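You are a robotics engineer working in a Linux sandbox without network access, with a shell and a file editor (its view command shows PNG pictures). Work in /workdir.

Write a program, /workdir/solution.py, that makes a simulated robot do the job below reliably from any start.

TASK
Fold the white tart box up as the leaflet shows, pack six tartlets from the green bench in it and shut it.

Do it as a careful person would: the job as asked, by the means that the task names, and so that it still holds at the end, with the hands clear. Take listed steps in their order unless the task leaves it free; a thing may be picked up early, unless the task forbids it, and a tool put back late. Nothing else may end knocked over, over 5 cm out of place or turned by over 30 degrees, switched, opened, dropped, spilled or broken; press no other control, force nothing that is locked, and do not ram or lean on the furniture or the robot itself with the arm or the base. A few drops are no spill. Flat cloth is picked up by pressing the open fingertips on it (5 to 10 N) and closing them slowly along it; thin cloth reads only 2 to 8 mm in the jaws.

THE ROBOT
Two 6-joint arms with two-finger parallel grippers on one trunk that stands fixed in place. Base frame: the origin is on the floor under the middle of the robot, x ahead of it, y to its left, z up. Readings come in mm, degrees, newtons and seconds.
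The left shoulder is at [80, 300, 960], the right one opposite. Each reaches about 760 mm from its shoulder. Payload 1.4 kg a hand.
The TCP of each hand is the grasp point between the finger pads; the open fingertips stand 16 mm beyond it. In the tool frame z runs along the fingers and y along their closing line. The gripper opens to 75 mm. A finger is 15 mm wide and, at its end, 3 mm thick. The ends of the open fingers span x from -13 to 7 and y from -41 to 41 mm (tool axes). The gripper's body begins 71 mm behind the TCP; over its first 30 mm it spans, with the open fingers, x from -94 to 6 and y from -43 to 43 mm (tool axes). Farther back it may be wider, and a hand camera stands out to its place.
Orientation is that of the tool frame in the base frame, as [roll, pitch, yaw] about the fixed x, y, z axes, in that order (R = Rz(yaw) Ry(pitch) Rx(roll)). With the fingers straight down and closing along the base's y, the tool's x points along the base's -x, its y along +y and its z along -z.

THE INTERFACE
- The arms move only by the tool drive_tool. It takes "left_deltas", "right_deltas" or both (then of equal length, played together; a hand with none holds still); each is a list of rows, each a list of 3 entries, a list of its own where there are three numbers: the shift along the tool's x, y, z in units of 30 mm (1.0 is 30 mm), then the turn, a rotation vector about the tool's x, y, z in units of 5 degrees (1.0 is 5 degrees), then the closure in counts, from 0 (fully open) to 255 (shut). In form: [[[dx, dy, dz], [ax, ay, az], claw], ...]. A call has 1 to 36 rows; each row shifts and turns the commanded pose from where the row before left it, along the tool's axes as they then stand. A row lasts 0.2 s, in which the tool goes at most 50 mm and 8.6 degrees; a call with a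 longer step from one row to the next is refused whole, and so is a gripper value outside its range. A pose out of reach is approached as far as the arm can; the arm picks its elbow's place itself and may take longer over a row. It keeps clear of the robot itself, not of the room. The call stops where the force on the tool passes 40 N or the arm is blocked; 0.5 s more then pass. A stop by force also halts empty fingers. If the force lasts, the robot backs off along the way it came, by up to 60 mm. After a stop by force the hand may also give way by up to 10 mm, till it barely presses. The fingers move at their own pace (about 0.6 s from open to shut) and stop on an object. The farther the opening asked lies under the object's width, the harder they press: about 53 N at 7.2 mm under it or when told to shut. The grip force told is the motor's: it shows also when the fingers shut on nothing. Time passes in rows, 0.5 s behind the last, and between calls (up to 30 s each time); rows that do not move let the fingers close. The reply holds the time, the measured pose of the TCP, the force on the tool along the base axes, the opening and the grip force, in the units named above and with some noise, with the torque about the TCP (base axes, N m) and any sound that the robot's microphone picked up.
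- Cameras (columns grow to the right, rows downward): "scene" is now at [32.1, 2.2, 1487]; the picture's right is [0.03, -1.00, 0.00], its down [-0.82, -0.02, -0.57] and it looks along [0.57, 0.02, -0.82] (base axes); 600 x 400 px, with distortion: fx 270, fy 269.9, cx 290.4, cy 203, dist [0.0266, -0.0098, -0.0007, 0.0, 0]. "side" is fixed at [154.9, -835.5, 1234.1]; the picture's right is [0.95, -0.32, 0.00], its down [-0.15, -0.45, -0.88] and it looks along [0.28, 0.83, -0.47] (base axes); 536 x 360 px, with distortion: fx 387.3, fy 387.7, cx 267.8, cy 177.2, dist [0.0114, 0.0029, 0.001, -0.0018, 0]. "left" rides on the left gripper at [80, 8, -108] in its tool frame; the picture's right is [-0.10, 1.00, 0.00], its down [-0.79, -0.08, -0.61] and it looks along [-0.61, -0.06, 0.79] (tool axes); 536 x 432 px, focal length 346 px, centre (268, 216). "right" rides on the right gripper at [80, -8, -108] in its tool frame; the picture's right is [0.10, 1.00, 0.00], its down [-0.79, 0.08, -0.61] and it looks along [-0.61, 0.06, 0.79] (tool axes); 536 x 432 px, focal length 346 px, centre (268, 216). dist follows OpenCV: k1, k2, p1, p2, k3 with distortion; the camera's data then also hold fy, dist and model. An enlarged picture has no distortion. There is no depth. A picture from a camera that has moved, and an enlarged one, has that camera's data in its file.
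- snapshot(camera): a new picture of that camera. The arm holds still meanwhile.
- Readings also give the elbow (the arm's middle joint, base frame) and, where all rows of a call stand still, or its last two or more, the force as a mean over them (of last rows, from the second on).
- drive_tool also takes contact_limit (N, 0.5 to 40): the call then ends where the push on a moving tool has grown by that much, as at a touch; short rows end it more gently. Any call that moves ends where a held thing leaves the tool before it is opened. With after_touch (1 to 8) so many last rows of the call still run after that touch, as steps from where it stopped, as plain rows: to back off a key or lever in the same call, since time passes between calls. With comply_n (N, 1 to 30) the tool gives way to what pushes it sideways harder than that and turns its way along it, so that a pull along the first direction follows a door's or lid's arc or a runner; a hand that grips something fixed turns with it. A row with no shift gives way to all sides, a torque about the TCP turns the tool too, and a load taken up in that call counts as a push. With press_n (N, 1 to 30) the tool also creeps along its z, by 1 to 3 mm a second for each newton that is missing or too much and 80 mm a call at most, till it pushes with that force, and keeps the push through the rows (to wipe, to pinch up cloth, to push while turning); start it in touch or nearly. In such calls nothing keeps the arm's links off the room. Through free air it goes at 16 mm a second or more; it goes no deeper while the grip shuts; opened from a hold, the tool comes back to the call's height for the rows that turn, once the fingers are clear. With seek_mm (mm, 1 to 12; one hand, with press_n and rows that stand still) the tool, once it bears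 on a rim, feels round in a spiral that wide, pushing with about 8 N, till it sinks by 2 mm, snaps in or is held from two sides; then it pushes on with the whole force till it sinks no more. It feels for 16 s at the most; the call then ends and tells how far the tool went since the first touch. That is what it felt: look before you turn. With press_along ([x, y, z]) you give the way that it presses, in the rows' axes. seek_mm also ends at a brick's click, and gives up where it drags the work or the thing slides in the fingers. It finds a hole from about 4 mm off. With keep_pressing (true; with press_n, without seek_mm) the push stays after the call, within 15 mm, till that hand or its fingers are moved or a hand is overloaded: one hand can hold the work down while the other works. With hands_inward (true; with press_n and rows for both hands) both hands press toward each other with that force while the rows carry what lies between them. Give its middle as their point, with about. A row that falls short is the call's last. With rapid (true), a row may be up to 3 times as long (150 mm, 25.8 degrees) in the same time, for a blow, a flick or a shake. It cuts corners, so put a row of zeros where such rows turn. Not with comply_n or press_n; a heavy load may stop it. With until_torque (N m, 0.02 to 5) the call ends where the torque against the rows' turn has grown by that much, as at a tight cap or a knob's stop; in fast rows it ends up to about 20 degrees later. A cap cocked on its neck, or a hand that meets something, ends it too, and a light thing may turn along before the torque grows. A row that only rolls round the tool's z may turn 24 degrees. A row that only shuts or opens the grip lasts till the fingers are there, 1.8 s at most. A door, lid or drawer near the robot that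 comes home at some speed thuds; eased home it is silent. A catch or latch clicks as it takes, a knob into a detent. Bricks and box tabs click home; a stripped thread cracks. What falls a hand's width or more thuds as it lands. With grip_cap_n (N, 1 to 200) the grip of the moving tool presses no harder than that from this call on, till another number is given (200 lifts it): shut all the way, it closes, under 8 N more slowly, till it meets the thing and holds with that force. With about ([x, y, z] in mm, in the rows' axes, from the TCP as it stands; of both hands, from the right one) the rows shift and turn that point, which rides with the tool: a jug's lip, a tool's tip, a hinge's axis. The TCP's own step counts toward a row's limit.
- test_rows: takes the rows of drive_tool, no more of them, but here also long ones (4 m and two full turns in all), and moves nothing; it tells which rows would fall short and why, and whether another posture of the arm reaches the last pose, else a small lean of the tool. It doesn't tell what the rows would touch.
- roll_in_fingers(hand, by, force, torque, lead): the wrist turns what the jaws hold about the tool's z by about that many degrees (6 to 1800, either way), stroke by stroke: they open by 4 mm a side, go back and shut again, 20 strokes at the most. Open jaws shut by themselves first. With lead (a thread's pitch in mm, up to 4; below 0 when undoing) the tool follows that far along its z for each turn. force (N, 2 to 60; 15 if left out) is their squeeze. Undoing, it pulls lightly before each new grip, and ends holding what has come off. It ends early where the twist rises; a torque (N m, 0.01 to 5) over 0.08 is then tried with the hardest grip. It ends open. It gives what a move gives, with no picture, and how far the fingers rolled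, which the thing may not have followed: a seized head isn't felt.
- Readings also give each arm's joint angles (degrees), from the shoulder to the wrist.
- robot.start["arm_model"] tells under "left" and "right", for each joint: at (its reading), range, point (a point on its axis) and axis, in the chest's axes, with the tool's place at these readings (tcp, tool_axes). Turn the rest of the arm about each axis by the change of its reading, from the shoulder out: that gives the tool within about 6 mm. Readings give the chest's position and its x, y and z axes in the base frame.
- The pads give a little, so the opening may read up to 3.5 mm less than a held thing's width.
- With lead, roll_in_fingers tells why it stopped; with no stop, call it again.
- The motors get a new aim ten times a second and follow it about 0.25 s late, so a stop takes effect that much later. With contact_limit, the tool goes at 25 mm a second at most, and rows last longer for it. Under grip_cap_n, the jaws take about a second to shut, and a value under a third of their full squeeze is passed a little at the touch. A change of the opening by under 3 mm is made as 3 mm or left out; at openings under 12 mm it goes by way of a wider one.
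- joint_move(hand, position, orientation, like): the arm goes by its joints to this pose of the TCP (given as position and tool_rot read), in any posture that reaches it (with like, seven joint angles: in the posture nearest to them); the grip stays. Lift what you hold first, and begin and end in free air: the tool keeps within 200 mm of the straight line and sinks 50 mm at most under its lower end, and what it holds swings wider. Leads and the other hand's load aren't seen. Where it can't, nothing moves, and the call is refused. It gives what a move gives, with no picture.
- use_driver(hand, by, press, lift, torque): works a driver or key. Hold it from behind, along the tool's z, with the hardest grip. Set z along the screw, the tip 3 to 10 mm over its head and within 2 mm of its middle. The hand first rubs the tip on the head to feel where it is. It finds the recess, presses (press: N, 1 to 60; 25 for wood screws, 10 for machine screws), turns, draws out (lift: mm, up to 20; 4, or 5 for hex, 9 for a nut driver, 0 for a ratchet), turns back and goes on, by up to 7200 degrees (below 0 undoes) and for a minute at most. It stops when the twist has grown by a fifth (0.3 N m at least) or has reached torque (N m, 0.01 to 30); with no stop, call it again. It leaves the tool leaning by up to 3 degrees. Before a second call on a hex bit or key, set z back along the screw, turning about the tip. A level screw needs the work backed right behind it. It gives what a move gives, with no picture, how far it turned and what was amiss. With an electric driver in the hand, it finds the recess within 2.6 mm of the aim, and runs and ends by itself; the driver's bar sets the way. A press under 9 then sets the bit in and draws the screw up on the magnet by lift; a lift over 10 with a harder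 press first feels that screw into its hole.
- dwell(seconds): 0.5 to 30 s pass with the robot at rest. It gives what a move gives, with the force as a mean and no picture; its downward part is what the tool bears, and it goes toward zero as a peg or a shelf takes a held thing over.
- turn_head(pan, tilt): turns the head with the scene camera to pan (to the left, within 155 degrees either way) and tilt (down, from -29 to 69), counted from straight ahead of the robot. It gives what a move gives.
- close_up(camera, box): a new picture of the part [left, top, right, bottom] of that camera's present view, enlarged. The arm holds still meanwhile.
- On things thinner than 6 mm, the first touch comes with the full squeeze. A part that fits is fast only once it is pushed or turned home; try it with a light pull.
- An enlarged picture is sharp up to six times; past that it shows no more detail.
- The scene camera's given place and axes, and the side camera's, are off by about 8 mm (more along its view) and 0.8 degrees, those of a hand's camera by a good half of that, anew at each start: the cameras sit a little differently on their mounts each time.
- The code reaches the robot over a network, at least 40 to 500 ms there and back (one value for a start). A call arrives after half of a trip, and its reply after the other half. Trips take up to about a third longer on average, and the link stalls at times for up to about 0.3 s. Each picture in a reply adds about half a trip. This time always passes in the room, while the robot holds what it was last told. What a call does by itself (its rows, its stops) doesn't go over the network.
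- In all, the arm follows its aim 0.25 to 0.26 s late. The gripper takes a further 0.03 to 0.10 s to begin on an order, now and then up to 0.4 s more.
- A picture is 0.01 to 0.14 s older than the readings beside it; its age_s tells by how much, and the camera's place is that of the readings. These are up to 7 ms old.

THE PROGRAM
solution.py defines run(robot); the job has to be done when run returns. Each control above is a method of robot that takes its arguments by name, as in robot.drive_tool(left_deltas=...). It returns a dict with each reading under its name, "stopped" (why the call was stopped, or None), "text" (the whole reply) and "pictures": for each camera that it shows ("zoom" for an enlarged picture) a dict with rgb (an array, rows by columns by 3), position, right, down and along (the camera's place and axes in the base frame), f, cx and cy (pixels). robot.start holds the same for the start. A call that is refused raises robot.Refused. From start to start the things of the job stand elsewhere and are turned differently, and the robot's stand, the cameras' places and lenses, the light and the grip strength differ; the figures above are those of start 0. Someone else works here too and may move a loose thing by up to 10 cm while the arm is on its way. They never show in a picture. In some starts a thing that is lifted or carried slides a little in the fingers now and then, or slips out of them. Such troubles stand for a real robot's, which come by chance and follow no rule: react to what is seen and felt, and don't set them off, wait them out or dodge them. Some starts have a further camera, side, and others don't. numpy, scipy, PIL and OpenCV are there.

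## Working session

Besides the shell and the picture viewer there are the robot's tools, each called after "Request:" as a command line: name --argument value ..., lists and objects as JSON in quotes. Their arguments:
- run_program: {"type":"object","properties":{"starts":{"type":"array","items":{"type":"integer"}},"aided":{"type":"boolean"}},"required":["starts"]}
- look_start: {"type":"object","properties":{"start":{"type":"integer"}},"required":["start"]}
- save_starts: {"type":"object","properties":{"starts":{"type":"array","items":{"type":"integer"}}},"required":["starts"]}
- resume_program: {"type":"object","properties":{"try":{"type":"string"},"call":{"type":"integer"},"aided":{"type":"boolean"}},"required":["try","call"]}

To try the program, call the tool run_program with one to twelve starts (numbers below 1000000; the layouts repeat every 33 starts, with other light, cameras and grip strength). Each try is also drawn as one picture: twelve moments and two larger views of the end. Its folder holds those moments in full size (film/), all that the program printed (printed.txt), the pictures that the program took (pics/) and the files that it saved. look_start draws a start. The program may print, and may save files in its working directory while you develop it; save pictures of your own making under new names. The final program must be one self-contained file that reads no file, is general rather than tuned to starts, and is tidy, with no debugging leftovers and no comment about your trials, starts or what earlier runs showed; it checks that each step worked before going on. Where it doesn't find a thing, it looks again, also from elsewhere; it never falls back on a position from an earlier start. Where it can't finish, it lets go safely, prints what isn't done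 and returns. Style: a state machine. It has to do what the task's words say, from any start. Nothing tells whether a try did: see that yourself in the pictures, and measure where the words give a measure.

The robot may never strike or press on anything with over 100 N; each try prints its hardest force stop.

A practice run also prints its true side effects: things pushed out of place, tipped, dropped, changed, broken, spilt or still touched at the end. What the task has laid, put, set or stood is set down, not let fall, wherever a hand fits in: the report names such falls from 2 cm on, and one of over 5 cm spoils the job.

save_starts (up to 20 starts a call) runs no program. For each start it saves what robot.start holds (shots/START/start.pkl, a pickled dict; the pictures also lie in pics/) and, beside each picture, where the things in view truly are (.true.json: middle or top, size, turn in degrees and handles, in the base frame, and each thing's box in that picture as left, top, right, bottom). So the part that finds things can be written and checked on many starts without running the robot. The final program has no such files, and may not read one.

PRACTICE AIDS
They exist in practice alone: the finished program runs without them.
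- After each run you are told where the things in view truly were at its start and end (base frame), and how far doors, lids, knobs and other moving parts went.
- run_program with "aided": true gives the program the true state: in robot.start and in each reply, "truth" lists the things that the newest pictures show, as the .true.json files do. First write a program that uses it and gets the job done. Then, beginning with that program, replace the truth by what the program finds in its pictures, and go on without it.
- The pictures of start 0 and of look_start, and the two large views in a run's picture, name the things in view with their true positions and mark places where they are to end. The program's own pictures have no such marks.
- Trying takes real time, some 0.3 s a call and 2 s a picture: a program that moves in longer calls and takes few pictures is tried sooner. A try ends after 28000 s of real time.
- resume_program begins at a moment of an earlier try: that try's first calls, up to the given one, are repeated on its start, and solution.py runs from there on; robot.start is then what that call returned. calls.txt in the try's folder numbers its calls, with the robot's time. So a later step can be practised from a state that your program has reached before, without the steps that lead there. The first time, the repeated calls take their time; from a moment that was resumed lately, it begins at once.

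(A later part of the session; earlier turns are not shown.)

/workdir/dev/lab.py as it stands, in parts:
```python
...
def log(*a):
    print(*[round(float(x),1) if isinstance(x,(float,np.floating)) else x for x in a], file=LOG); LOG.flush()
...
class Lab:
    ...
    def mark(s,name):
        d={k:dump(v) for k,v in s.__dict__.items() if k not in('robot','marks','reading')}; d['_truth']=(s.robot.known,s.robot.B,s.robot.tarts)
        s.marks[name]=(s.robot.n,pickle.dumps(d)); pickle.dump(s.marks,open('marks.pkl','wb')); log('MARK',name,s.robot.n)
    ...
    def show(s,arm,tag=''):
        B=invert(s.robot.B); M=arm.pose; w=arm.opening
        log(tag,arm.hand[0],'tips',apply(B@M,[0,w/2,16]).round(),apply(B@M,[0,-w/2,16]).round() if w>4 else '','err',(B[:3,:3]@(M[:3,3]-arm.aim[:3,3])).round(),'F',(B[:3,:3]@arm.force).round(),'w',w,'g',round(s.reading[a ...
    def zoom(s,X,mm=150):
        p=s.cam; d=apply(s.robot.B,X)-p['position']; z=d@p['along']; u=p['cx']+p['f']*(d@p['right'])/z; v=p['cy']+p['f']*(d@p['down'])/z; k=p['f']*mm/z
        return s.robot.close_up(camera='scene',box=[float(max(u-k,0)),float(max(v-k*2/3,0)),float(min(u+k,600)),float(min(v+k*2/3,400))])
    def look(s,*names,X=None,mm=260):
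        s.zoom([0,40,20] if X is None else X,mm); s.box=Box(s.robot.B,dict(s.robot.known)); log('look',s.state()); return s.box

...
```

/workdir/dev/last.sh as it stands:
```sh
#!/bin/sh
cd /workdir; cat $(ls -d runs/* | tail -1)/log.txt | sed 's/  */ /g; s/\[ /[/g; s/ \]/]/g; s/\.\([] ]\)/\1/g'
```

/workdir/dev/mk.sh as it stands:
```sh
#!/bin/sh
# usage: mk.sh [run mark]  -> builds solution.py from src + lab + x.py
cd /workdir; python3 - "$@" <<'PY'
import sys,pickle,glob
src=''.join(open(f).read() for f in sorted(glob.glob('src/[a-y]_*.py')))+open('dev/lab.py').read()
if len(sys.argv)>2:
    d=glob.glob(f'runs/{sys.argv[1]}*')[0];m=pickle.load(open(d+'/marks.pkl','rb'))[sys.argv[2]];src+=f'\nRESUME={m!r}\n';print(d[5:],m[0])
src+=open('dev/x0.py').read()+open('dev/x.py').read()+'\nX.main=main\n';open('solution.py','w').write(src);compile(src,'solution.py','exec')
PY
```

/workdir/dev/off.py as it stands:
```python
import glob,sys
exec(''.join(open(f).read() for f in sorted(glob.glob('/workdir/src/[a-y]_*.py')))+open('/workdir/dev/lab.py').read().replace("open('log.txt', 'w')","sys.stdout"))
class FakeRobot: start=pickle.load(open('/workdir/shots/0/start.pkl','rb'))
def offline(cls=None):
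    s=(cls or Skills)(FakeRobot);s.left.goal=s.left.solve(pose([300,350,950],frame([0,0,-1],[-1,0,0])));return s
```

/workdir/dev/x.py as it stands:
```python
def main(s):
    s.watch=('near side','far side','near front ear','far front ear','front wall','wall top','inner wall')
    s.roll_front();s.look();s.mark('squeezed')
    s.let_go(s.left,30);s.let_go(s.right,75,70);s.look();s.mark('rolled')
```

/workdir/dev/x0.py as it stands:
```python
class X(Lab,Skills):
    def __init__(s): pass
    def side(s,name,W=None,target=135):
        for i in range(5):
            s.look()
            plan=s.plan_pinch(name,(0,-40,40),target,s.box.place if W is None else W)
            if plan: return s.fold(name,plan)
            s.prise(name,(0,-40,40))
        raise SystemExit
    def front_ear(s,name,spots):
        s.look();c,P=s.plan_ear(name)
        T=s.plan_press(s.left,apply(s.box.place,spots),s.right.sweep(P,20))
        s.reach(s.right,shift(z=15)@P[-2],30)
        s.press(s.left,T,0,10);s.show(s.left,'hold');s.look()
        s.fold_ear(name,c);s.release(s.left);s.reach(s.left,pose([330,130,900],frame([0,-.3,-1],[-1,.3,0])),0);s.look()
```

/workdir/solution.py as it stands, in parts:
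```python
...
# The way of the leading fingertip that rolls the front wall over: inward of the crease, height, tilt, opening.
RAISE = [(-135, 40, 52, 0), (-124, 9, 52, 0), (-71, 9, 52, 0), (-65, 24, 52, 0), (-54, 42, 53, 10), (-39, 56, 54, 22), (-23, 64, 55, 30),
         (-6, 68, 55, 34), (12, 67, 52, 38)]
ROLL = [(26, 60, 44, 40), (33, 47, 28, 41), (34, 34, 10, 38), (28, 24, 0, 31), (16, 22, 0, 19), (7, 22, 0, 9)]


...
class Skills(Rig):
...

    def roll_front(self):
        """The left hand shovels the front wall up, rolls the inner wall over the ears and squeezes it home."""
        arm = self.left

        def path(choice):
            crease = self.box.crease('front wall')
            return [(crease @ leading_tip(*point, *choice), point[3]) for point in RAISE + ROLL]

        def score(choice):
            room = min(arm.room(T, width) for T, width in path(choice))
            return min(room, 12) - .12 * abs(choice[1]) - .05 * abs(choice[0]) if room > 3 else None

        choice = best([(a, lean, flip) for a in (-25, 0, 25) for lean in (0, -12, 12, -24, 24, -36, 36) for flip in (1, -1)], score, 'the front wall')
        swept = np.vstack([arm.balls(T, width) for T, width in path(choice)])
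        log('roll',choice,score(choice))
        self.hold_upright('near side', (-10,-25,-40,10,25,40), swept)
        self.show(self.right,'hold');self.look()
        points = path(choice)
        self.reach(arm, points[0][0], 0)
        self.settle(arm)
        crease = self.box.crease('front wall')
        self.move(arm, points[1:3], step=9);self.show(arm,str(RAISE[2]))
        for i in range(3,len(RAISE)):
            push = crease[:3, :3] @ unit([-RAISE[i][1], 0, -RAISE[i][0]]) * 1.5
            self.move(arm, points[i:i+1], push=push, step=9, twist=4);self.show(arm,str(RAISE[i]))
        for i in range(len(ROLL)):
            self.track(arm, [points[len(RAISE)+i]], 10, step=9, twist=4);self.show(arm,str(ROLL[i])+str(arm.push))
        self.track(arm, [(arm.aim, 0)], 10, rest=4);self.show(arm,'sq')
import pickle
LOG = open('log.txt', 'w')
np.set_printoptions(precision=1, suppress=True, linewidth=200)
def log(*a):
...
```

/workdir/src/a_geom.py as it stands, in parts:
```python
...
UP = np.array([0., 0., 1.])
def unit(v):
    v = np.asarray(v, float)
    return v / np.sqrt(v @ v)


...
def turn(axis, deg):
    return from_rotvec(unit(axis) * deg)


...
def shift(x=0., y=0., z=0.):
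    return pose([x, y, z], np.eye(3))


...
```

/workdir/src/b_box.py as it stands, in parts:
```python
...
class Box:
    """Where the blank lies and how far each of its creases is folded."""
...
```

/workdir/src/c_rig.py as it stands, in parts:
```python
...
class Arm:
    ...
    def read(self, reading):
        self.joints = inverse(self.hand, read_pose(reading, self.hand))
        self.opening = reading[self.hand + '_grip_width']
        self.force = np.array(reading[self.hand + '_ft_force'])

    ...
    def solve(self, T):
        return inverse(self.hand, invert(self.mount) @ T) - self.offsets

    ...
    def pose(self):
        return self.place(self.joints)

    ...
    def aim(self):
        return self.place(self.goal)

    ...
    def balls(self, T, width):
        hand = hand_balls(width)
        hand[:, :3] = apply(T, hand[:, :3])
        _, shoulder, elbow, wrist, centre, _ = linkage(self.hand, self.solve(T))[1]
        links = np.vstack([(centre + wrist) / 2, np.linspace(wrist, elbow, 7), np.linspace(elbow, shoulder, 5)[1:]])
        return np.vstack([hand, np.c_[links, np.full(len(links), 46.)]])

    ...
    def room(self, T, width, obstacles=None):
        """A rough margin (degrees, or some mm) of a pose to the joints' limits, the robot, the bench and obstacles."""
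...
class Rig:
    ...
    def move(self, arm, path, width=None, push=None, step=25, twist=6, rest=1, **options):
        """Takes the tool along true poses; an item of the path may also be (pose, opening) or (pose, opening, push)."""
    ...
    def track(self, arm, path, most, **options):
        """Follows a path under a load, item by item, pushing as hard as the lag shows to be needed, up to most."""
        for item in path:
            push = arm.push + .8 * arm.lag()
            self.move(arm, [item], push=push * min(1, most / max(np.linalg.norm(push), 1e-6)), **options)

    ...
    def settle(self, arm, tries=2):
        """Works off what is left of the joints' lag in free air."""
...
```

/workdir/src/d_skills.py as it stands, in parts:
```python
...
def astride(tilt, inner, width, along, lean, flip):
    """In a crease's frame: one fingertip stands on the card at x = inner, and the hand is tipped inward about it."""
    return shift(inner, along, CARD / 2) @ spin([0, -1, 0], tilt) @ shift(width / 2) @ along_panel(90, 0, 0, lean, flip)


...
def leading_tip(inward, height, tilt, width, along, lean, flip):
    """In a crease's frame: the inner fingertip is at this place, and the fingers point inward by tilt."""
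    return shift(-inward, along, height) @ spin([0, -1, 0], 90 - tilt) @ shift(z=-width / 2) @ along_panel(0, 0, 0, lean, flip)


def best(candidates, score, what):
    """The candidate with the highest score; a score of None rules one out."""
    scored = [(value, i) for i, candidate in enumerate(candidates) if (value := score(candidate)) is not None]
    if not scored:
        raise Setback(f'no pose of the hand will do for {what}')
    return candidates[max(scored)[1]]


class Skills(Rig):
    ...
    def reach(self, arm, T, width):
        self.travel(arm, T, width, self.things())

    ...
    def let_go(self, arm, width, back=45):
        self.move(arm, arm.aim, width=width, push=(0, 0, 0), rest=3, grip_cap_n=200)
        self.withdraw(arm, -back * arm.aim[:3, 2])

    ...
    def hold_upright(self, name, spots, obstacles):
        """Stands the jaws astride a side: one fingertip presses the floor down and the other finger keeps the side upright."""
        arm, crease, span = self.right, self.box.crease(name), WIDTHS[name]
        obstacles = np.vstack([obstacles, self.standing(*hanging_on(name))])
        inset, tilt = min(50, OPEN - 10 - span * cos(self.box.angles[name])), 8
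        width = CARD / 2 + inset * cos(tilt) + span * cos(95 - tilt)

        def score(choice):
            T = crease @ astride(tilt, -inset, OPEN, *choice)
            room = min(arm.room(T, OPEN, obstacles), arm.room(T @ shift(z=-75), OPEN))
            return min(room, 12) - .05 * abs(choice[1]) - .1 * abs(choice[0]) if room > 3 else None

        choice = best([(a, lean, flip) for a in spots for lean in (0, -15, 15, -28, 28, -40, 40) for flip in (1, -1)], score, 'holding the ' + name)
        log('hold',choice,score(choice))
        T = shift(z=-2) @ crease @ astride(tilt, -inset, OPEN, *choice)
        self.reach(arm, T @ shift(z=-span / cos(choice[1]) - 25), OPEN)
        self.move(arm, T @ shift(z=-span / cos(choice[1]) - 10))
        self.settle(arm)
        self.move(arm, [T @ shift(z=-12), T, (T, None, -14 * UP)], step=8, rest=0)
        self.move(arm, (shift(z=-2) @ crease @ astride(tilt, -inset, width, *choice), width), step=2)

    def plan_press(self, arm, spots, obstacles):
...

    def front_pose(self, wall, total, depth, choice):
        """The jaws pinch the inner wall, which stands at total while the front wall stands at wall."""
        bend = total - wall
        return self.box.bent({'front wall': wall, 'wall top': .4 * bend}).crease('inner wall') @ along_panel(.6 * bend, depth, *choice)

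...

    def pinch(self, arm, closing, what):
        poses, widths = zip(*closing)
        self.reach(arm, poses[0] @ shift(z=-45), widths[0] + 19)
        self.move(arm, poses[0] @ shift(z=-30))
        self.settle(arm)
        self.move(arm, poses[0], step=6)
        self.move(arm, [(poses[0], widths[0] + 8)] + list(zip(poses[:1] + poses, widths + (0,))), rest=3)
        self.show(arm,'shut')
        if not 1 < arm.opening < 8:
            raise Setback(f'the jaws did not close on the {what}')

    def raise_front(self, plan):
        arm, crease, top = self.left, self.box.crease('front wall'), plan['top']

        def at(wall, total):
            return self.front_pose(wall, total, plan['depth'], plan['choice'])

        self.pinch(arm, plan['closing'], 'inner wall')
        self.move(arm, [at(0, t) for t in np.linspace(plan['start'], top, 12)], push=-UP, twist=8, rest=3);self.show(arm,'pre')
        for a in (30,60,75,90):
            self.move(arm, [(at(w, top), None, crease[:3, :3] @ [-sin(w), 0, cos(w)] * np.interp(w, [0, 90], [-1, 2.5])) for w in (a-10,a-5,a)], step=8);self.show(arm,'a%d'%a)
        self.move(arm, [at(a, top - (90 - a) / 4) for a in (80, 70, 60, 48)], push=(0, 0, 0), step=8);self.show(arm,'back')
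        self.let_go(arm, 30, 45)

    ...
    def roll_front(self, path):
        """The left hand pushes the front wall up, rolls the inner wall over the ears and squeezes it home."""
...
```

```bash
cd /workdir; cat > dev/t.py <<'E'
exec(open('/workdir/dev/off.py').read())
s=offline();s.box=Box(pose([370,-211,750],turn(UP,179)),{'near side':79,'far side':82,'near front ear':76,'far front ear':77,'inner wall':22})
arm=s.left
for lean in(0,12,24,34,-12,-24,-34):
  for flip in(1,-1):
    print(lean,flip,[round(arm.room(s.front_pose(0,t,25,(0,lean,flip)),3)) for t in(30,40,50,60,75,90,100,110,120,130)],[round(arm.room(s.front_pose(90,t,25,(0,lean,flip)),3)) for t in(90,100,110,120,130)],arm.solve(s.front_pose(0,100,25,(0,lean,flip))))
E
python3 dev/t.py
```

```text
0 1 [11, 22, 29, 34, 40, 12, -50, -85, -120, -154] [-64, -100, -136, -171, -203] [ 49.4  82.3 -24.6   0.   96.6  48.8]
0 -1 [-8, -12, -13, -14, -12, -8, -6, -36, -74, -109] [-5, -53, -91, -128, -162] [  57.1   63.    51.6   73.8   95.6 -123.5]
12 1 [11, 21, 29, 36, 44, 35, 9, -56, -93, -129] [-32, -71, -110, -147, -181] [ 52.6  71.3  33.8  75.1 105.6  50.6]
12 -1 [2, -3, -6, -7, -7, -5, -3, 0, -44, -81] [-2, -4, -63, -100, -134] [  60.6   55.6   68.8   58.1  105.4 -121.1]
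24 1 [9, 18, 26, 32, 39, 44, 33, -7, -64, -102] [24, -42, -82, -120, -156] [ 56.1  58.6  59.4  55.4 115.1  51.5]
24 -1 [0, 3, 0, -2, -4, -3, -2, 0, 3, -51] [0, 1, -35, -71, -105] [  64.1   51.9   81.    44.4  115.8 -119.7]
34 1 [6, 12, 17, 22, 28, 32, 30, 26, -38, -76] [39, 9, -57, -95, -132] [ 59.1  52.8  72.9  42.3 123.4  51.4]
34 -1 [-6, 0, 3, 0, -2, -2, -2, 0, 2, -9] [1, 2, 3, -46, -79] [  66.6   50.9   89.    33.2  124.7 -119.6]
-12 1 [6, 15, 23, 29, 21, -50, -81, -113, -144, -175] [-95, -128, -160, -192, -221] [ 46.4  84.2 -56.3   0.   88.3  46.3]
-12 -1 [-23, -25, -24, -22, -18, -13, -29, -66, -102, -136] [-44, -82, -119, -154, -187] [  53.5   81.6   -4.4    0.    86.5 -126.9]
-24 1 [0, 7, 14, 10, -48, -85, -111, -139, -166, -192] [-126, -154, -182, -209, -234] [ 43.9  86.8 -86.5   0.   80.8  43. ]
-24 -1 [-46, -42, -37, -33, -25, -29, -62, -96, -129, -160] [-77, -112, -146, -178, -208] [  50.2   82.8  -37.3    0.    78.2 -131.1]
-34 1 [-36, -37, -45, -57, -82, -113, -135, -158, -181, -203] [-150, -174, -198, -221, -243] [  42.1   89.4 -110.     0.    75.    39.8]
-34 -1 [-55, -58, -50, -43, -33, -60, -89, -120, -150, -178] [-105, -136, -167, -196, -224] [  47.7   84.4  -64.5    0.    72.1 -135.3]
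```

```bash
cd /workdir
python3 - <<'E'
import re
s=open('src/d_skills.py').read()
i=s.index('    def front_pose(self')
j=s.index('    def pinch(self')
k=s.index('    def raise_front(')
s=s[:i]+s[j:k]+'''    def roll_front(self):
        """The left hand shovels the front wall up, rolls the inner wall over the ears and squeezes it home."""
        arm, crease = self.left, self.box.crease('front wall')

        def path(choice):
            return [(crease @ leading_tip(*point, *choice), point[3]) for point in RAISE + ROLL]

        def score(choice):
            room = min(arm.room(T, width) for T, width in path(choice))
            return min(room, 12) - .12 * abs(choice[1]) - .05 * abs(choice[0]) if room > 3 else None

        choice = best([(a, lean, flip) for a in (-25, 0, 25) for lean in (0, -12, 12, -24, 24, -36, 36) for flip in (1, -1)], score, 'the front wall')
        swept = np.vstack([arm.balls(T, width) for T, width in path(choice)])
        log('roll',choice,score(choice))
        upright = self.hold_upright('near side', (-10,-25,-40,10,25,40), swept)
        self.show(self.right,'hold');self.look()
        points = path(choice)
        self.reach(arm, points[0][0], 0)
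        self.settle(arm)
        crease = self.box.crease('front wall')
        self.move(arm, points[1:3], step=9);self.show(arm,str(RAISE[2]))
        for i in range(3,len(RAISE)):
            push = crease[:3, :3] @ unit([-RAISE[i][1], 0, -RAISE[i][0]]) * 1.5
            self.move(arm, points[i:i+1], push=push, step=9, twist=4);self.show(arm,str(RAISE[i]))
            if i == len(RAISE) - 2:
                self.move(self.right, upright, step=2);self.show(self.right,'upright')
        self.mark('raised')
        for i in range(len(ROLL)):
            self.track(arm, [points[len(RAISE)+i]], 10, step=9, twist=4);self.show(arm,str(ROLL[i])+str(arm.push))
        self.track(arm, [(arm.aim, 0)], 10, rest=4);self.show(arm,'sq')
'''
s=re.sub(r"ROLL = [^\n]*\n","""RAISE = [(-135, 40, 52, 0), (-124, 9, 52, 0), (-71, 9, 52, 0), (-65, 24, 52, 0), (-54, 42, 53, 10), (-39, 56, 54, 22), (-23, 64, 55, 30),
         (-6, 68, 55, 34), (12, 67, 52, 38)]
ROLL = [(26, 60, 44, 40), (33, 47, 28, 41), (34, 34, 10, 38), (28, 24, 0, 31), (16, 22, 0, 19), (7, 22, 0, 9)]
""",s,count=1)
s=s.replace("        self.move(arm, (shift(z=-2) @ crease @ astride(tilt, -inset, width, *choice), width), step=2)\n","        return shift(z=-2) @ crease @ astride(tilt, -inset, width, *choice), width\n")
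open('src/d_skills.py','w').write(s)
E
dev/mk.sh 051 pre
```

```text
051_start0 142
```

Request:
resume_program --try "051_start0" --call 142 --aided true

```text
start 0: the program ran to its end; ended at 345 s after 30 calls; force stops 0; side effects: tart box inner is still touched; picture: runs/055_start0/film.png
truly, at the start (base frame, mm): white tart box middle [441.0, -94.0, 751.0], turned 165.0 degrees; tartlet middle [388.0, 171.0, 760.0], turned -89.0 degrees; white tart box inside top [441.0, -96.0, 753.0], turned 165.0 degrees; tartlet middle [389.0, 295.0, 760.0], turned -41.0 degrees; tartlet middle [580.0, 150.0, 760.0], turned 87.0 degrees; tartlet middle [463.0, 152.0, 760.0], turned -25.0 degrees; tartlet middle [619.0, 256.0, 760.0], turned 123.0 degrees; tartlet middle [482.0, 294.0, 760.0], turned 22.0 degrees; white tart box right side middle [317.0, -60.0, 751.0], turned to 0.0 degrees (shut 90.0, open 0.0); white tart box right back ear middle [290.0, -160.0, 751.0], turned to 0.0 degrees (shut 90.0, open 0.0); white tart box right front ear middle [345.0, 41.0, 751.0], turned to -0.0 degrees (shut 90.0, open 0.0); white tart box back wall middle [414.0, -194.0, 751.0], turned to -0.0 degrees (shut 90.0, open 0.0); white tart box right lid wing middle [273.0, -261.0, 751.0], turned to 0.0 degrees (shut 90.0, open 0.0); white tart box front wall middle [468.0, 6.0, 751.0], turned to -0.0 degrees (shut 90.0, open 0.0); white tart box wall top middle [476.0, 33.0, 751.0], turned to -0.0 degrees (shut 90.0, open 0.0); white tart box inner wall middle [483.0, 59.0, 751.0], turned to -0.0 degrees (shut 90.0, open 0.0)
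truly, at the end (base frame, mm): white tart box middle [378.0, -213.0, 751.0], turned -178.0 degrees; tartlet middle [388.0, 171.0, 760.0], turned -89.0 degrees; white tart box inside top [378.0, -214.0, 753.0], turned -178.0 degrees; tartlet middle [389.0, 295.0, 760.0], turned -41.0 degrees; tartlet middle [580.0, 150.0, 760.0], turned 87.0 degrees; tartlet middle [463.0, 152.0, 760.0], turned -25.0 degrees; tartlet middle [619.0, 256.0, 760.0], turned 123.0 degrees; tartlet middle [482.0, 294.0, 760.0], turned 22.0 degrees; white tart box inner wall middle [374.0, -132.0, 809.0], turned to 87.1 degrees (shut 90.0, open 0.0); white tart box wall top middle [373.0, -110.0, 798.0], turned to 11.1 degrees (shut 90.0, open 0.0); white tart box front wall middle [374.0, -122.0, 773.0], turned to 62.5 degrees (shut 90.0, open 0.0); white tart box right back ear middle [273.0, -320.0, 775.0], turned to -0.7 degrees (shut 90.0, open 0.0); white tart box right front ear middle [294.0, -136.0, 781.0], turned to 82.4 degrees (shut 90.0, open 0.0); white tart box right side middle [269.0, -217.0, 776.0], turned to 78.9 degrees (shut 90.0, open 0.0); white tart box left front ear middle [453.0, -131.0, 780.0], turned to 84.2 degrees (shut 90.0, open 0.0); white tart box back wall middle [382.0, -316.0, 751.0], turned to -0.0 degrees (shut 90.0, open 0.0)
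truly, parts that move: white tart box right side turns from 90 (shut) to 0 (open) degrees: 0 at the start, 0 to 92 on the way, 78.9 at the end; white tart box right back ear turns from 90 (shut) to 0 (open) degrees: 0 at the start, -1 to 0 on the way, -0.7 at the end; white tart box right front ear turns from 90 (shut) to 0 (open) degrees: -0 at the start, -0 to 90.1 on the way, 82.4 at the end; white tart box back wall turns from 90 (shut) to 0 (open) degrees: -0 at the start, -0 to -0 on the way, -0 at the end; white tart box right lid wing turns from 90 (shut) to 0 (open) degrees: 0 at the start, 0 to 0 on the way, 0 at the end; white tart box front wall turns from 90 (shut) to 0 (open) degrees: -0 at the start, -0 to 90.6 on the way, 62.5 at the end; white tart box wall top turns from 90 (shut) to 0 (open) degrees: -0 at the start, -0.2 to 22.1 on the way, 11.1 at the end; white tart box inner wall turns from 90 (shut) to 0 (open) degrees: -0 at the start, -0 to 120.1 on the way, 87.1 at the end
```

```bash
cd /workdir; dev/last.sh
```

```text
roll (0, 24, 1) 9.1
hold (40, 28, -1) 5.8
hold r tips [52 42 2] [125 43 11] err [-2 -1 1] F [3 3 20] w 74.0 g 0 box[371 -210] y178 t0 ns=79 nfe=76 iw=22 fs=82 ffe=77
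look box[371 -210] y178 t0 ns=79 nfe=76 iw=22 fs=82 ffe=77
(-71, 9, 52, 0) l tips [1 -156 5] err [-2 -7 -6] F [5 -7 5] w 0.0 g 41 box[371 -210] y178 t0 ns=79 nfe=76 fw=2 wt=3 iw=28 fs=82 ffe=77
(-65, 24, 52, 0) l tips [1 -144 25] err [-2 -1 -0] F [2 -3 -7] w 0.0 g 41 box[371 -210] y178 t0 ns=79 nfe=76 fw=11 wt=6 iw=35 fs=82 ffe=77
(-54, 42, 53, 10) l tips [2 -147 26] [1 -141 34] err [-2 -8 -9] F [-0 -3 -9] w 9.6 g 0 box[371 -210] y178 t0 ns=79 nfe=76 fw=19 wt=6 iw=33 fs=82 ffe=77
(-39, 56, 54, 22) l tips [2 -144 29] [1 -130 46] err [-2 -13 -10] F [1 -8 -5] w 21.8 g 0 box[372 -210] y178 t0 ns=79 nfe=76 fw=31 wt=8 iw=36 fs=82 ffe=77
(-23, 64, 55, 30) l tips [2 -125 38] [1 -107 62] err [-2 -6 -3] F [4 -9 5] w 30.0 g 0 box[372 -210] y178 t0 ns=77 nfe=79 fw=56 wt=7 iw=33 fs=82 ffe=81
(-6, 68, 55, 34) l tips [0 -105 43] [0 -86 70] err [-3 -2 1] F [4 -8 6] w 32.9 g 0 box[372 -210] y178 t0 ns=75 nfe=84 fw=74 wt=7 iw=33 fs=82 ffe=85
upright r tips [53 41 2] [106 42 8] err [-1 -0 1] F [8 3 19] w 53.3 g 1 box[372 -211] y178 t0 ns=92 nfe=89 fw=74 wt=6 iw=32 fs=82 ffe=85
(12, 67, 52, 38) l tips [-1 -89 42] [-1 -65 73] err [-4 2 4] F [4 -8 3] w 38.9 g 0 box[372 -211] y178 t0 ns=92 nfe=90 fw=90 wt=6 iw=31 fs=82 ffe=91
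MARK raised 159
(26, 60, 44, 40)[-0.2 -0.9 -0.6] l tips [-3 -80 40] [-3 -53 68] err [-6 0 7] F [4 -11 4] w 38.9 g 0 box[372 -211] y178 t0 ns=92 nfe=90 fw=91 wt=16 iw=49 fs=82 ffe=92
(33, 47, 28, 41)[0.2 -1.3 -2.2] l tips [-6 -77 41] [-6 -41 62] err [-9 5 13] F [7 -11 6] w 41.8 g 0 box[372 -211] y178 t0 ns=92 nfe=90 fw=91 wt=22 iw=62 fs=82 ffe=93
(34, 34, 10, 38)[0.2 -1.5 -4.1] l tips [-6 -76 45] [-6 -38 53] err [-9 6 16] F [7 -13 7] w 38.9 g 0 box[372 -211] y178 t0 ns=92 nfe=90 fw=91 wt=20 iw=81 fs=82 ffe=92
(28, 24, 0, 31)[0.6 -1.9 -7] l tips [-5 -75 44] [-6 -42 45] err [-8 7 19] F [7 -14 12] w 33.7 g 10 box[372 -211] y178 t0 ns=92 nfe=90 fw=90 wt=15 iw=98 fs=82 ffe=91
(16, 22, 0, 19)[0.7 -1.7 -9.8] l tips [-7 -77 44] [-7 -51 45] err [-10 8 21] F [-5 7 13] w 25.5 g 33 box[372 -211] y178 t0 ns=92 nfe=90 fw=90 wt=13 iw=107 fs=82 ffe=91
(7, 22, 0, 9)[0.5 -1.3 -9.9] l tips [-6 -77 44] [-7 -57 45] err [-9 9 21] F [-4 6 12] w 20.0 g 53 box[372 -211] y178 t0 ns=92 nfe=90 fw=90 wt=14 iw=114 fs=82 ffe=90
sq l tips [-6 -77 44] [-7 -61 45] err [-9 7 21] F [-4 5 14] w 15.5 g 35 box[372 -211] y178 t0 ns=92 nfe=90 fw=90 wt=19 iw=120 fs=82 ffe=90
look box[372 -211] y178 t0 ns=92 nfe=90 fw=90 wt=19 iw=120 fs=82 ffe=90
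MARK squeezed 167
look box[378 -212] y182 t0 ns=79 nfe=82 fw=63 wt=11 iw=87 fs=82 ffe=84
MARK rolled 172
```

```bash
cd /workdir
cat > dev/x.py <<'E'
def main(s):
    s.watch=('near side','far side','near front ear','far front ear','front wall','wall top','inner wall')
    arm=s.left;crease=s.box.crease('front wall');choice=(0,24,1)
    for p,n in [((26,62,44,44),1),((36,50,28,47),2),((38,38,12,45),2),((33,26,0,39),3),((24,22,0,29),2),((14,22,0,18),1),((7,22,0,9),1)]:
        for i in range(n):
            s.track(arm,[(crease@leading_tip(*p,*choice),p[3])],16,step=9,twist=4);s.show(arm,str(p)+str(arm.push))
            if arm.pose[2,3]-arm.aim[2,3]<4:break
    s.track(arm,[(arm.aim,0)],16,rest=4);s.show(arm,'sq')
    s.look(X=[0,-60,30],mm=130);s.mark('squeezed')
    s.let_go(s.left,30);s.let_go(s.right,75,70);s.look();s.mark('rolled')
E
dev/mk.sh 055 raised
```

```text
055_start0 159
```

Request:
resume_program --try "055_start0" --call 159 --aided true

```text
start 0: the program ran to its end; ended at 341 s after 10 calls; force stops 0; side effects: tart box is still touched; tart box front is still touched; tart box inner is still touched; tart box right side is still touched; picture: runs/056_start0/film.png
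truly, at the start (base frame, mm): white tart box middle [441.0, -94.0, 751.0], turned 165.0 degrees; tartlet middle [388.0, 171.0, 760.0], turned -89.0 degrees; white tart box inside top [441.0, -96.0, 753.0], turned 165.0 degrees; tartlet middle [389.0, 295.0, 760.0], turned -41.0 degrees; tartlet middle [580.0, 150.0, 760.0], turned 87.0 degrees; tartlet middle [463.0, 152.0, 760.0], turned -25.0 degrees; tartlet middle [619.0, 256.0, 760.0], turned 123.0 degrees; tartlet middle [482.0, 294.0, 760.0], turned 22.0 degrees; white tart box right side middle [317.0, -60.0, 751.0], turned to 0.0 degrees (shut 90.0, open 0.0); white tart box right back ear middle [290.0, -160.0, 751.0], turned to 0.0 degrees (shut 90.0, open 0.0); white tart box right front ear middle [345.0, 41.0, 751.0], turned to -0.0 degrees (shut 90.0, open 0.0); white tart box back wall middle [414.0, -194.0, 751.0], turned to -0.0 degrees (shut 90.0, open 0.0); white tart box right lid wing middle [273.0, -261.0, 751.0], turned to 0.0 degrees (shut 90.0, open 0.0); white tart box front wall middle [468.0, 6.0, 751.0], turned to -0.0 degrees (shut 90.0, open 0.0); white tart box wall top middle [476.0, 33.0, 751.0], turned to -0.0 degrees (shut 90.0, open 0.0); white tart box inner wall middle [483.0, 59.0, 751.0], turned to -0.0 degrees (shut 90.0, open 0.0)
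truly, at the end (base frame, mm): white tart box middle [373.0, -211.0, 751.0], turned 178.0 degrees; tartlet middle [388.0, 171.0, 760.0], turned -89.0 degrees; white tart box inside top [373.0, -213.0, 753.0], turned 178.0 degrees; tartlet middle [389.0, 295.0, 760.0], turned -41.0 degrees; tartlet middle [580.0, 150.0, 760.0], turned 87.0 degrees; tartlet middle [463.0, 152.0, 760.0], turned -25.0 degrees; tartlet middle [619.0, 256.0, 760.0], turned 123.0 degrees; tartlet middle [482.0, 294.0, 760.0], turned 22.0 degrees; white tart box inner wall middle [375.0, -151.0, 789.0], turned to 115.0 degrees (shut 90.0, open 0.0); white tart box wall top middle [376.0, -133.0, 804.0], turned to 23.0 degrees (shut 90.0, open 0.0); white tart box front wall middle [376.0, -132.0, 776.0], turned to 89.6 degrees (shut 90.0, open 0.0); white tart box right side middle [270.0, -207.0, 776.0], turned to 92.0 degrees (shut 90.0, open 0.0); white tart box right back ear middle [265.0, -310.0, 776.0], turned to -0.6 degrees (shut 90.0, open 0.0); white tart box right front ear middle [302.0, -133.0, 775.0], turned to 90.1 degrees (shut 90.0, open 0.0); white tart box left front ear middle [453.0, -138.0, 779.0], turned to 89.8 degrees (shut 90.0, open 0.0); white tart box back wall middle [369.0, -315.0, 752.0], turned to 0.0 degrees (shut 90.0, open 0.0)
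truly, parts that move: white tart box right side turns from 90 (shut) to 0 (open) degrees: 0 at the start, 0 to 92 on the way, 92 at the end; white tart box right back ear turns from 90 (shut) to 0 (open) degrees: 0 at the start, -1 to 0 on the way, -0.6 at the end; white tart box right front ear turns from 90 (shut) to 0 (open) degrees: -0 at the start, -0 to 90.1 on the way, 90.1 at the end; white tart box back wall turns from 90 (shut) to 0 (open) degrees: -0 at the start, -0 to -0 on the way, 0 at the end; white tart box right lid wing turns from 90 (shut) to 0 (open) degrees: 0 at the start, 0 to 0 on the way, 0 at the end; white tart box front wall turns from 90 (shut) to 0 (open) degrees: -0 at the start, -0 to 90.6 on the way, 89.6 at the end; white tart box wall top turns from 90 (shut) to 0 (open) degrees: -0 at the start, -0.2 to 23.1 on the way, 23 at the end; white tart box inner wall turns from 90 (shut) to 0 (open) degrees: -0 at the start, -0 to 115 on the way, 115 at the end
```

```bash
cd /workdir; dev/last.sh
```

```text
(26, 62, 44, 44)[-0.2 -0.9 -0.6] l tips [-2 -87 36] [-2 -55 68] err [-3 -2 4] F [6 -11 5] w 44.8 g 0 box[372 -211] y178 t0 ns=92 nfe=90 fw=91 wt=15 iw=49 fs=82 ffe=92
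(36, 50, 28, 47)[0.9 -2.4 -2.6] l tips [-9 -76 41] [-8 -35 65] err [-9 8 12] F [8 -12 5] w 47.4 g 0 box[372 -211] y178 t0 ns=92 nfe=90 fw=91 wt=21 iw=61 fs=82 ffe=93
(36, 50, 28, 47)[0.6 -1.8 -3.4] l tips [-8 -77 40] [-8 -36 63] err [-9 8 11] F [5 -8 5] w 47.7 g 0 box[372 -211] y178 t0 ns=92 nfe=90 fw=91 wt=21 iw=62 fs=82 ffe=93
(38, 38, 12, 45)[0.1 -1.3 -4] l tips [-9 -76 42] [-8 -33 53] err [-9 8 13] F [6 -11 6] w 44.4 g 0 box[372 -211] y178 t0 ns=92 nfe=90 fw=91 wt=17 iw=81 fs=82 ffe=92
(38, 38, 12, 45)[-0.1 -1.1 -5.6] l tips [-8 -78 38] [-8 -35 49] err [-9 7 9] F [5 -11 7] w 44.4 g 0 box[372 -211] y178 t0 ns=92 nfe=90 fw=91 wt=17 iw=87 fs=82 ffe=92
(33, 26, 0, 39)[-0.5 -0.8 -6.4] l tips [-8 -76 40] [-8 -36 42] err [-8 10 13] F [6 -13 9] w 40.0 g 4 box[372 -211] y178 t0 ns=92 nfe=90 fw=90 wt=16 iw=99 fs=82 ffe=91
(33, 26, 0, 39)[-0.8 0.1 -8.1] l tips [-6 -78 36] [-6 -39 37] err [-8 8 9] F [4 -8 10] w 39.2 g 1 box[373 -211] y178 t0 ns=92 nfe=90 fw=90 wt=18 iw=103 fs=82 ffe=91
(33, 26, 0, 39)[-1 0.4 -9.2] l tips [-5 -79 32] [-5 -40 33] err [-7 6 5] F [-1 -2 9] w 39.2 g 1 box[373 -211] y178 t0 ns=92 nfe=90 fw=90 wt=20 iw=107 fs=82 ffe=91
(24, 22, 0, 29)[-1.4 0.7 -9.6] l tips [-5 -78 31] [-5 -48 32] err [-7 7 8] F [-8 11 9] w 30.3 g 15 box[373 -211] y178 t0 ns=92 nfe=90 fw=89 wt=23 iw=114 fs=82 ffe=90
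FAILED Setback('stopped in row 1 (left hand): the held thing left the tool; the commanded pose is now the measured one') ['main:899', 'track:440', 'move:434', 'send:410']
```

```bash
cd /workdir; cat > dev/x.py <<'E'
def main(s):
    s.watch=('near side','far side','near front ear','far front ear','front wall','wall top','inner wall')
    arm=s.left;crease=s.box.crease('front wall');choice=(0,24,1)
    def go(L):
      for p,n in L:
        for i in range(n):
            try: s.track(arm,[(crease@leading_tip(*p,*choice),p[3])],16,step=9,twist=4)
            except Setback as e: log(str(e)[:70])
            s.show(arm,str(p)+str(arm.push))
            if arm.pose[2,3]-arm.aim[2,3]<4:break
    s.zoom([-60,0,20],260)
    go([((24,62,44,46),1),((33,50,28,47),1),((36,38,12,46),2),((33,26,0,42),3)]);s.mark('down')
    s.move(s.right,s.right.aim@shift(y=0),width=s.right.width+8);s.show(s.right,'eased')
    go([((24,22,0,29),2),((14,22,0,18),1),((7,22,0,9),1),((3,22,0,0),2)])
    s.look(X=[0,-60,30],mm=130);s.mark('squeezed')
    s.let_go(s.left,30);s.let_go(s.right,75,70);s.look();s.mark('rolled')
E
dev/mk.sh 055 raised
```

```text
055_start0 159
```

Request:
resume_program --try "055_start0" --call 159 --aided true

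```text
start 0: the program ran to its end; ended at 351 s after 19 calls; force stops 0; side effects: tart box is still touched; tart box front is still touched; tart box inner is still touched; tart box right back ear is still touched; picture: runs/057_start0/film.png
truly, at the start (base frame, mm): white tart box middle [441.0, -94.0, 751.0], turned 165.0 degrees; tartlet middle [388.0, 171.0, 760.0], turned -89.0 degrees; white tart box inside top [441.0, -96.0, 753.0], turned 165.0 degrees; tartlet middle [389.0, 295.0, 760.0], turned -41.0 degrees; tartlet middle [580.0, 150.0, 760.0], turned 87.0 degrees; tartlet middle [463.0, 152.0, 760.0], turned -25.0 degrees; tartlet middle [619.0, 256.0, 760.0], turned 123.0 degrees; tartlet middle [482.0, 294.0, 760.0], turned 22.0 degrees; white tart box right side middle [317.0, -60.0, 751.0], turned to 0.0 degrees (shut 90.0, open 0.0); white tart box right back ear middle [290.0, -160.0, 751.0], turned to 0.0 degrees (shut 90.0, open 0.0); white tart box right front ear middle [345.0, 41.0, 751.0], turned to -0.0 degrees (shut 90.0, open 0.0); white tart box back wall middle [414.0, -194.0, 751.0], turned to -0.0 degrees (shut 90.0, open 0.0); white tart box right lid wing middle [273.0, -261.0, 751.0], turned to 0.0 degrees (shut 90.0, open 0.0); white tart box front wall middle [468.0, 6.0, 751.0], turned to -0.0 degrees (shut 90.0, open 0.0); white tart box wall top middle [476.0, 33.0, 751.0], turned to -0.0 degrees (shut 90.0, open 0.0); white tart box inner wall middle [483.0, 59.0, 751.0], turned to -0.0 degrees (shut 90.0, open 0.0)
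truly, at the end (base frame, mm): white tart box middle [365.0, -184.0, 800.0], turned -177.0 degrees; tartlet middle [388.0, 171.0, 760.0], turned -89.0 degrees; tartlet middle [389.0, 295.0, 760.0], turned -41.0 degrees; tartlet middle [580.0, 150.0, 760.0], turned 87.0 degrees; tartlet middle [619.0, 256.0, 760.0], turned 123.0 degrees; tartlet middle [482.0, 294.0, 760.0], turned 22.0 degrees; white tart box front wall middle [360.0, -106.0, 827.0], turned to 90.0 degrees (shut 90.0, open 0.0); white tart box inner wall middle [361.0, -123.0, 839.0], turned to 131.0 degrees (shut 90.0, open 0.0); white tart box right back ear middle [266.0, -294.0, 818.0], turned to 2.6 degrees (shut 90.0, open 0.0); white tart box wall top middle [359.0, -108.0, 855.0], turned to 9.7 degrees (shut 90.0, open 0.0); white tart box right front ear middle [284.0, -114.0, 826.0], turned to 89.6 degrees (shut 90.0, open 0.0); white tart box back wall middle [371.0, -288.0, 796.0], turned to -1.6 degrees (shut 90.0, open 0.0); white tart box left front ear middle [436.0, -105.0, 831.0], turned to 89.6 degrees (shut 90.0, open 0.0); white tart box right side middle [259.0, -191.0, 821.0], turned to 86.7 degrees (shut 90.0, open 0.0); white tart box right lid wing middle [259.0, -396.0, 785.0], turned to 0.0 degrees (shut 90.0, open 0.0); white tart box left side middle [470.0, -179.0, 828.0], turned to 86.7 degrees (shut 90.0, open 0.0)
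truly, parts that move: white tart box right side turns from 90 (shut) to 0 (open) degrees: 0 at the start, 0 to 92 on the way, 86.7 at the end; white tart box right back ear turns from 90 (shut) to 0 (open) degrees: 0 at the start, -0.9 to 3.2 on the way, 2.6 at the end; white tart box right front ear turns from 90 (shut) to 0 (open) degrees: -0 at the start, -0 to 90.1 on the way, 89.6 at the end; white tart box back wall turns from 90 (shut) to 0 (open) degrees: -0 at the start, -1.6 to 2.2 on the way, -1.6 at the end; white tart box right lid wing turns from 90 (shut) to 0 (open) degrees: 0 at the start, 0 to 0 on the way, 0 at the end; white tart box front wall turns from 90 (shut) to 0 (open) degrees: -0 at the start, -0 to 90.6 on the way, 90 at the end; white tart box wall top turns from 90 (shut) to 0 (open) degrees: -0 at the start, -0 to 22.1 on the way, 9.7 at the end; white tart box inner wall turns from 90 (shut) to 0 (open) degrees: -0 at the start, -0 to 131.1 on the way, 131 at the end
```

```bash
cd /workdir; dev/last.sh
```

```text
(24, 62, 44, 46)[-0.2 -0.9 -0.6] l tips [-2 -88 36] [-2 -56 68] err [-3 0 4] F [6 -11 5] w 45.9 g 0 box[372 -211] y178 t0 ns=92 nfe=90 fw=91 wt=14 iw=48 fs=78 ffe=92
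(33, 50, 28, 47)[0.8 -1.6 -2.2] l tips [-9 -78 42] [-8 -38 66] err [-9 9 13] F [7 -10 5] w 45.9 g 0 box[372 -211] y178 t0 ns=92 nfe=90 fw=91 wt=22 iw=56 fs=78 ffe=94
(36, 38, 12, 46)[0.5 -0.6 -3.2] l tips [-10 -77 44] [-9 -33 56] err [-10 10 15] F [6 -10 6] w 45.9 g 0 box[372 -211] y178 t0 ns=92 nfe=90 fw=91 wt=21 iw=74 fs=79 ffe=93
(36, 38, 12, 46)[-0 0.2 -4.6] l tips [-10 -79 40] [-9 -34 51] err [-10 9 10] F [5 -9 6] w 45.9 g 1 box[372 -211] y178 t0 ns=92 nfe=90 fw=90 wt=20 iw=81 fs=80 ffe=92
(33, 26, 0, 42)[-0.7 0.8 -5.4] l tips [-9 -79 41] [-8 -36 43] err [-9 10 14] F [6 -12 8] w 42.9 g 0 box[372 -211] y178 t0 ns=92 nfe=90 fw=91 wt=19 iw=93 fs=81 ffe=92
(33, 26, 0, 42)[-0.7 1.4 -7.4] l tips [-8 -82 37] [-8 -39 38] err [-9 7 10] F [6 -11 10] w 42.9 g 0 box[372 -211] y178 t0 ns=92 nfe=90 fw=90 wt=19 iw=100 fs=82 ffe=92
(33, 26, 0, 42)[-1 1.7 -8.6] l tips [-8 -84 33] [-8 -41 34] err [-9 5 6] F [1 -4 11] w 42.9 g 1 box[372 -211] y178 t0 ns=92 nfe=90 fw=90 wt=21 iw=105 fs=83 ffe=91
MARK down 167
eased r tips [53 42 2] [113 42 11] err [1 -1 2] F [5 2 17] w 61.0 g 0 box[372 -208] y179 t0 ns=84 nfe=90 fw=89 wt=18 iw=114 fs=84 ffe=90
(24, 22, 0, 29)[-2 2.4 -4.4] l tips [-0 -80 6] [1 -45 6] err [3 -1 -17] F [-10 20 -1] w 35.5 g 50 box[371 -202] y180 t0 ns=84 nfe=90 fw=90 wt=16 iw=120 fs=84 ffe=90
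(14, 22, 0, 18)[-3.2 2.9 -0.5] l tips [-0 -80 6] [1 -45 6] err [4 1 -17] F [-10 21 -5] w 35.1 g 48 box[370 -199] y180 t0 ns=85 nfe=90 fw=90 wt=14 iw=123 fs=85 ffe=90
(7, 22, 0, 9)[-4.1 3.2 3.1] l tips [-0 -80 7] [1 -45 6] err [5 1 -17] F [-10 20 -8] w 34.8 g 46 box[369 -197] y180 t0 ns=85 nfe=90 fw=90 wt=11 iw=126 fs=85 ffe=90
(3, 22, 0, 0)[-4.9 3.3 6.5] l tips [0 -80 7] [1 -45 6] err [5 1 -17] F [-4 8 -11] w 34.8 g 45 box[369 -197] y180 t0 ns=85 nfe=90 fw=90 wt=10 iw=127 fs=85 ffe=90
look box[369 -197] y180 t0 ns=86 nfe=90 fw=90 wt=10 iw=127 fs=86 ffe=90
MARK squeezed 173
 ~moved [-4 9] drive_tool ['let_go:557']
 ~moved [-2 10] drive_tool ['let_go:556']
 ~moved [4 -9] drive_tool ['let_go:557']
look box[366 -185] y183 t3 ns=87 nfe=90 fw=90 wt=10 iw=131 fs=86 ffe=90
MARK rolled 178
```

```bash
cd /workdir
cat > dev/x.py <<'E'
def main(s):
    s.watch=('near side','far side','near front ear','far front ear','front wall','wall top','inner wall')
    arm=s.left;crease=s.box.crease('front wall');choice=(0,24,1)
    def go(L,push):
      for p in L:
            try: s.move(arm,[(crease@leading_tip(*p,*choice),p[3])],push=push,step=9,twist=4,rest=3)
            except Setback as e: log(str(e)[:70])
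            s.show(arm,str(p))
    go([(33,32,0,40)],(0,0,-5))
    s.move(s.right,s.right.aim@shift(y=0),width=s.right.width+6);s.show(s.right,'eased');s.show(arm)
    go([(28,32,0,32),(22,31,0,25),(16,30,0,18),(10,30,0,10),(5,30,0,0)],(0,0,-4))
    s.look(X=[0,-60,30],mm=130);s.mark('squeezed')
    go([(5,20,0,0)],(0,0,-12))
    s.move(arm,arm.aim,push=(0,0,0));s.move(arm,crease@leading_tip(5,30,0,0,*choice))
    s.let_go(s.left,40);s.let_go(s.right,75,70);s.look();s.mark('rolled')
E
dev/mk.sh 057 down
```

```text
057_start0 167
```

Request:
resume_program --try "057_start0" --call 167 --aided true

```text
start 0: the program ran to its end; ended at 362 s after 16 calls; force stops 0; side effects: none; picture: runs/058_start0/film.png
truly, at the start (base frame, mm): white tart box middle [441.0, -94.0, 751.0], turned 165.0 degrees; tartlet middle [388.0, 171.0, 760.0], turned -89.0 degrees; white tart box inside top [441.0, -96.0, 753.0], turned 165.0 degrees; tartlet middle [389.0, 295.0, 760.0], turned -41.0 degrees; tartlet middle [580.0, 150.0, 760.0], turned 87.0 degrees; tartlet middle [463.0, 152.0, 760.0], turned -25.0 degrees; tartlet middle [619.0, 256.0, 760.0], turned 123.0 degrees; tartlet middle [482.0, 294.0, 760.0], turned 22.0 degrees; white tart box right side middle [317.0, -60.0, 751.0], turned to 0.0 degrees (shut 90.0, open 0.0); white tart box right back ear middle [290.0, -160.0, 751.0], turned to 0.0 degrees (shut 90.0, open 0.0); white tart box right front ear middle [345.0, 41.0, 751.0], turned to -0.0 degrees (shut 90.0, open 0.0); white tart box back wall middle [414.0, -194.0, 751.0], turned to -0.0 degrees (shut 90.0, open 0.0); white tart box right lid wing middle [273.0, -261.0, 751.0], turned to 0.0 degrees (shut 90.0, open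 0.0); white tart box front wall middle [468.0, 6.0, 751.0], turned to -0.0 degrees (shut 90.0, open 0.0); white tart box wall top middle [476.0, 33.0, 751.0], turned to -0.0 degrees (shut 90.0, open 0.0); white tart box inner wall middle [483.0, 59.0, 751.0], turned to -0.0 degrees (shut 90.0, open 0.0)
truly, at the end (base frame, mm): white tart box middle [367.0, -205.0, 752.0], turned -178.0 degrees; tartlet middle [388.0, 171.0, 760.0], turned -89.0 degrees; white tart box inside top [367.0, -207.0, 753.0], turned -178.0 degrees; tartlet middle [389.0, 295.0, 760.0], turned -41.0 degrees; tartlet middle [580.0, 150.0, 760.0], turned 87.0 degrees; tartlet middle [619.0, 256.0, 760.0], turned 123.0 degrees; tartlet middle [482.0, 294.0, 760.0], turned 22.0 degrees; white tart box inner wall middle [364.0, -117.0, 807.0], turned to 72.9 degrees (shut 90.0, open 0.0); white tart box wall top middle [364.0, -96.0, 794.0], turned to 30.9 degrees (shut 90.0, open 0.0); white tart box front wall middle [364.0, -111.0, 771.0], turned to 52.0 degrees (shut 90.0, open 0.0); white tart box right front ear middle [284.0, -127.0, 781.0], turned to 78.9 degrees (shut 90.0, open 0.0); white tart box right back ear middle [262.0, -312.0, 775.0], turned to -0.8 degrees (shut 90.0, open 0.0); white tart box left front ear middle [443.0, -123.0, 780.0], turned to 81.5 degrees (shut 90.0, open 0.0); white tart box right side middle [259.0, -209.0, 776.0], turned to 78.9 degrees (shut 90.0, open 0.0); white tart box back wall middle [371.0, -309.0, 751.0], turned to -0.0 degrees (shut 90.0, open 0.0); white tart box left side middle [475.0, -202.0, 776.0], turned to 82.4 degrees (shut 90.0, open 0.0)
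truly, parts that move: white tart box right side turns from 90 (shut) to 0 (open) degrees: 0 at the start, 0 to 92 on the way, 78.9 at the end; white tart box right back ear turns from 90 (shut) to 0 (open) degrees: 0 at the start, -0.9 to 0 on the way, -0.8 at the end; white tart box right front ear turns from 90 (shut) to 0 (open) degrees: -0 at the start, -0 to 90.1 on the way, 78.9 at the end; white tart box back wall turns from 90 (shut) to 0 (open) degrees: -0 at the start, -0.3 to 0.2 on the way, -0 at the end; white tart box right lid wing turns from 90 (shut) to 0 (open) degrees: 0 at the start, 0 to 0 on the way, 0 at the end; white tart box front wall turns from 90 (shut) to 0 (open) degrees: -0 at the start, -0 to 90.6 on the way, 52 at the end; white tart box wall top turns from 90 (shut) to 0 (open) degrees: -0 at the start, -0 to 57.1 on the way, 30.9 at the end; white tart box inner wall turns from 90 (shut) to 0 (open) degrees: -0 at the start, -0 to 124 on the way, 72.9 at the end
```

```bash
cd /workdir; dev/last.sh
```

```text
(33, 32, 0, 40) l tips [-8 -79 30] [-8 -39 31] err [-9 8 -3] F [7 -12 3] w 40.0 g 1 box[372 -211] y178 t0 ns=92 nfe=90 fw=89 wt=21 iw=108 fs=84 ffe=89
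eased r tips [53 41 2] [111 42 10] err [0 -0 2] F [6 3 17] w 58.8 g 0 box[373 -210] y178 t0 ns=86 nfe=90 fw=89 wt=21 iw=109 fs=84 ffe=90
 l tips [-6 -78 29] [-6 -38 30] err [-8 7 -4] F [6 -12 3] w 40.0 g 1 box[373 -210] y178 t0 ns=86 nfe=90 fw=89 wt=21 iw=109 fs=84 ffe=90
(28, 32, 0, 32) l tips [-7 -76 30] [-7 -43 31] err [-9 7 -3] F [-9 12 2] w 32.9 g 5 box[373 -210] y178 t0 ns=86 nfe=90 fw=90 wt=21 iw=116 fs=84 ffe=90
stopped in row 4 (left hand): the held thing left the tool; the comman
(22, 31, 0, 25) l tips [-8 -76 31] [-8 -51 31] err [0 0 0] F [-2 2 1] w 25.2 g 2 box[373 -210] y178 t0 ns=86 nfe=90 fw=90 wt=24 iw=122 fs=86 ffe=90
stopped in row 5 (left hand): the held thing left the tool; the comman
(16, 30, 0, 18) l tips [-8 -77 31] [-8 -58 32] err [0 0 0] F [-1 2 1] w 18.5 g 2 box[371 -208] y180 t0 ns=87 nfe=90 fw=90 wt=32 iw=124 fs=87 ffe=90
(10, 30, 0, 10) l tips [-6 -76 31] [-6 -64 31] err [-2 2 -0] F [-9 12 2] w 12.2 g 17 box[370 -208] y180 t0 ns=87 nfe=90 fw=90 wt=44 iw=124 fs=87 ffe=90
(5, 30, 0, 0) l tips [-5 -76 30] [-5 -68 30] err [-2 0 -1] F [-10 15 0] w 8.1 g 50 box[370 -208] y180 t0 ns=88 nfe=90 fw=91 wt=55 iw=124 fs=88 ffe=90
look box[370 -208] y180 t0 ns=88 nfe=90 fw=91 wt=55 iw=123 fs=88 ffe=90
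MARK squeezed 175
(5, 20, 0, 0) l tips [-5 -77 27] [-5 -68 27] err [-1 -0 6] F [-1 2 18] w 8.1 g 51 box[369 -208] y180 t0 ns=88 nfe=90 fw=91 wt=57 iw=122 fs=88 ffe=90
look box[367 -205] y182 t0 ns=79 nfe=79 fw=52 wt=31 iw=73 fs=82 ffe=82
MARK rolled 183
```

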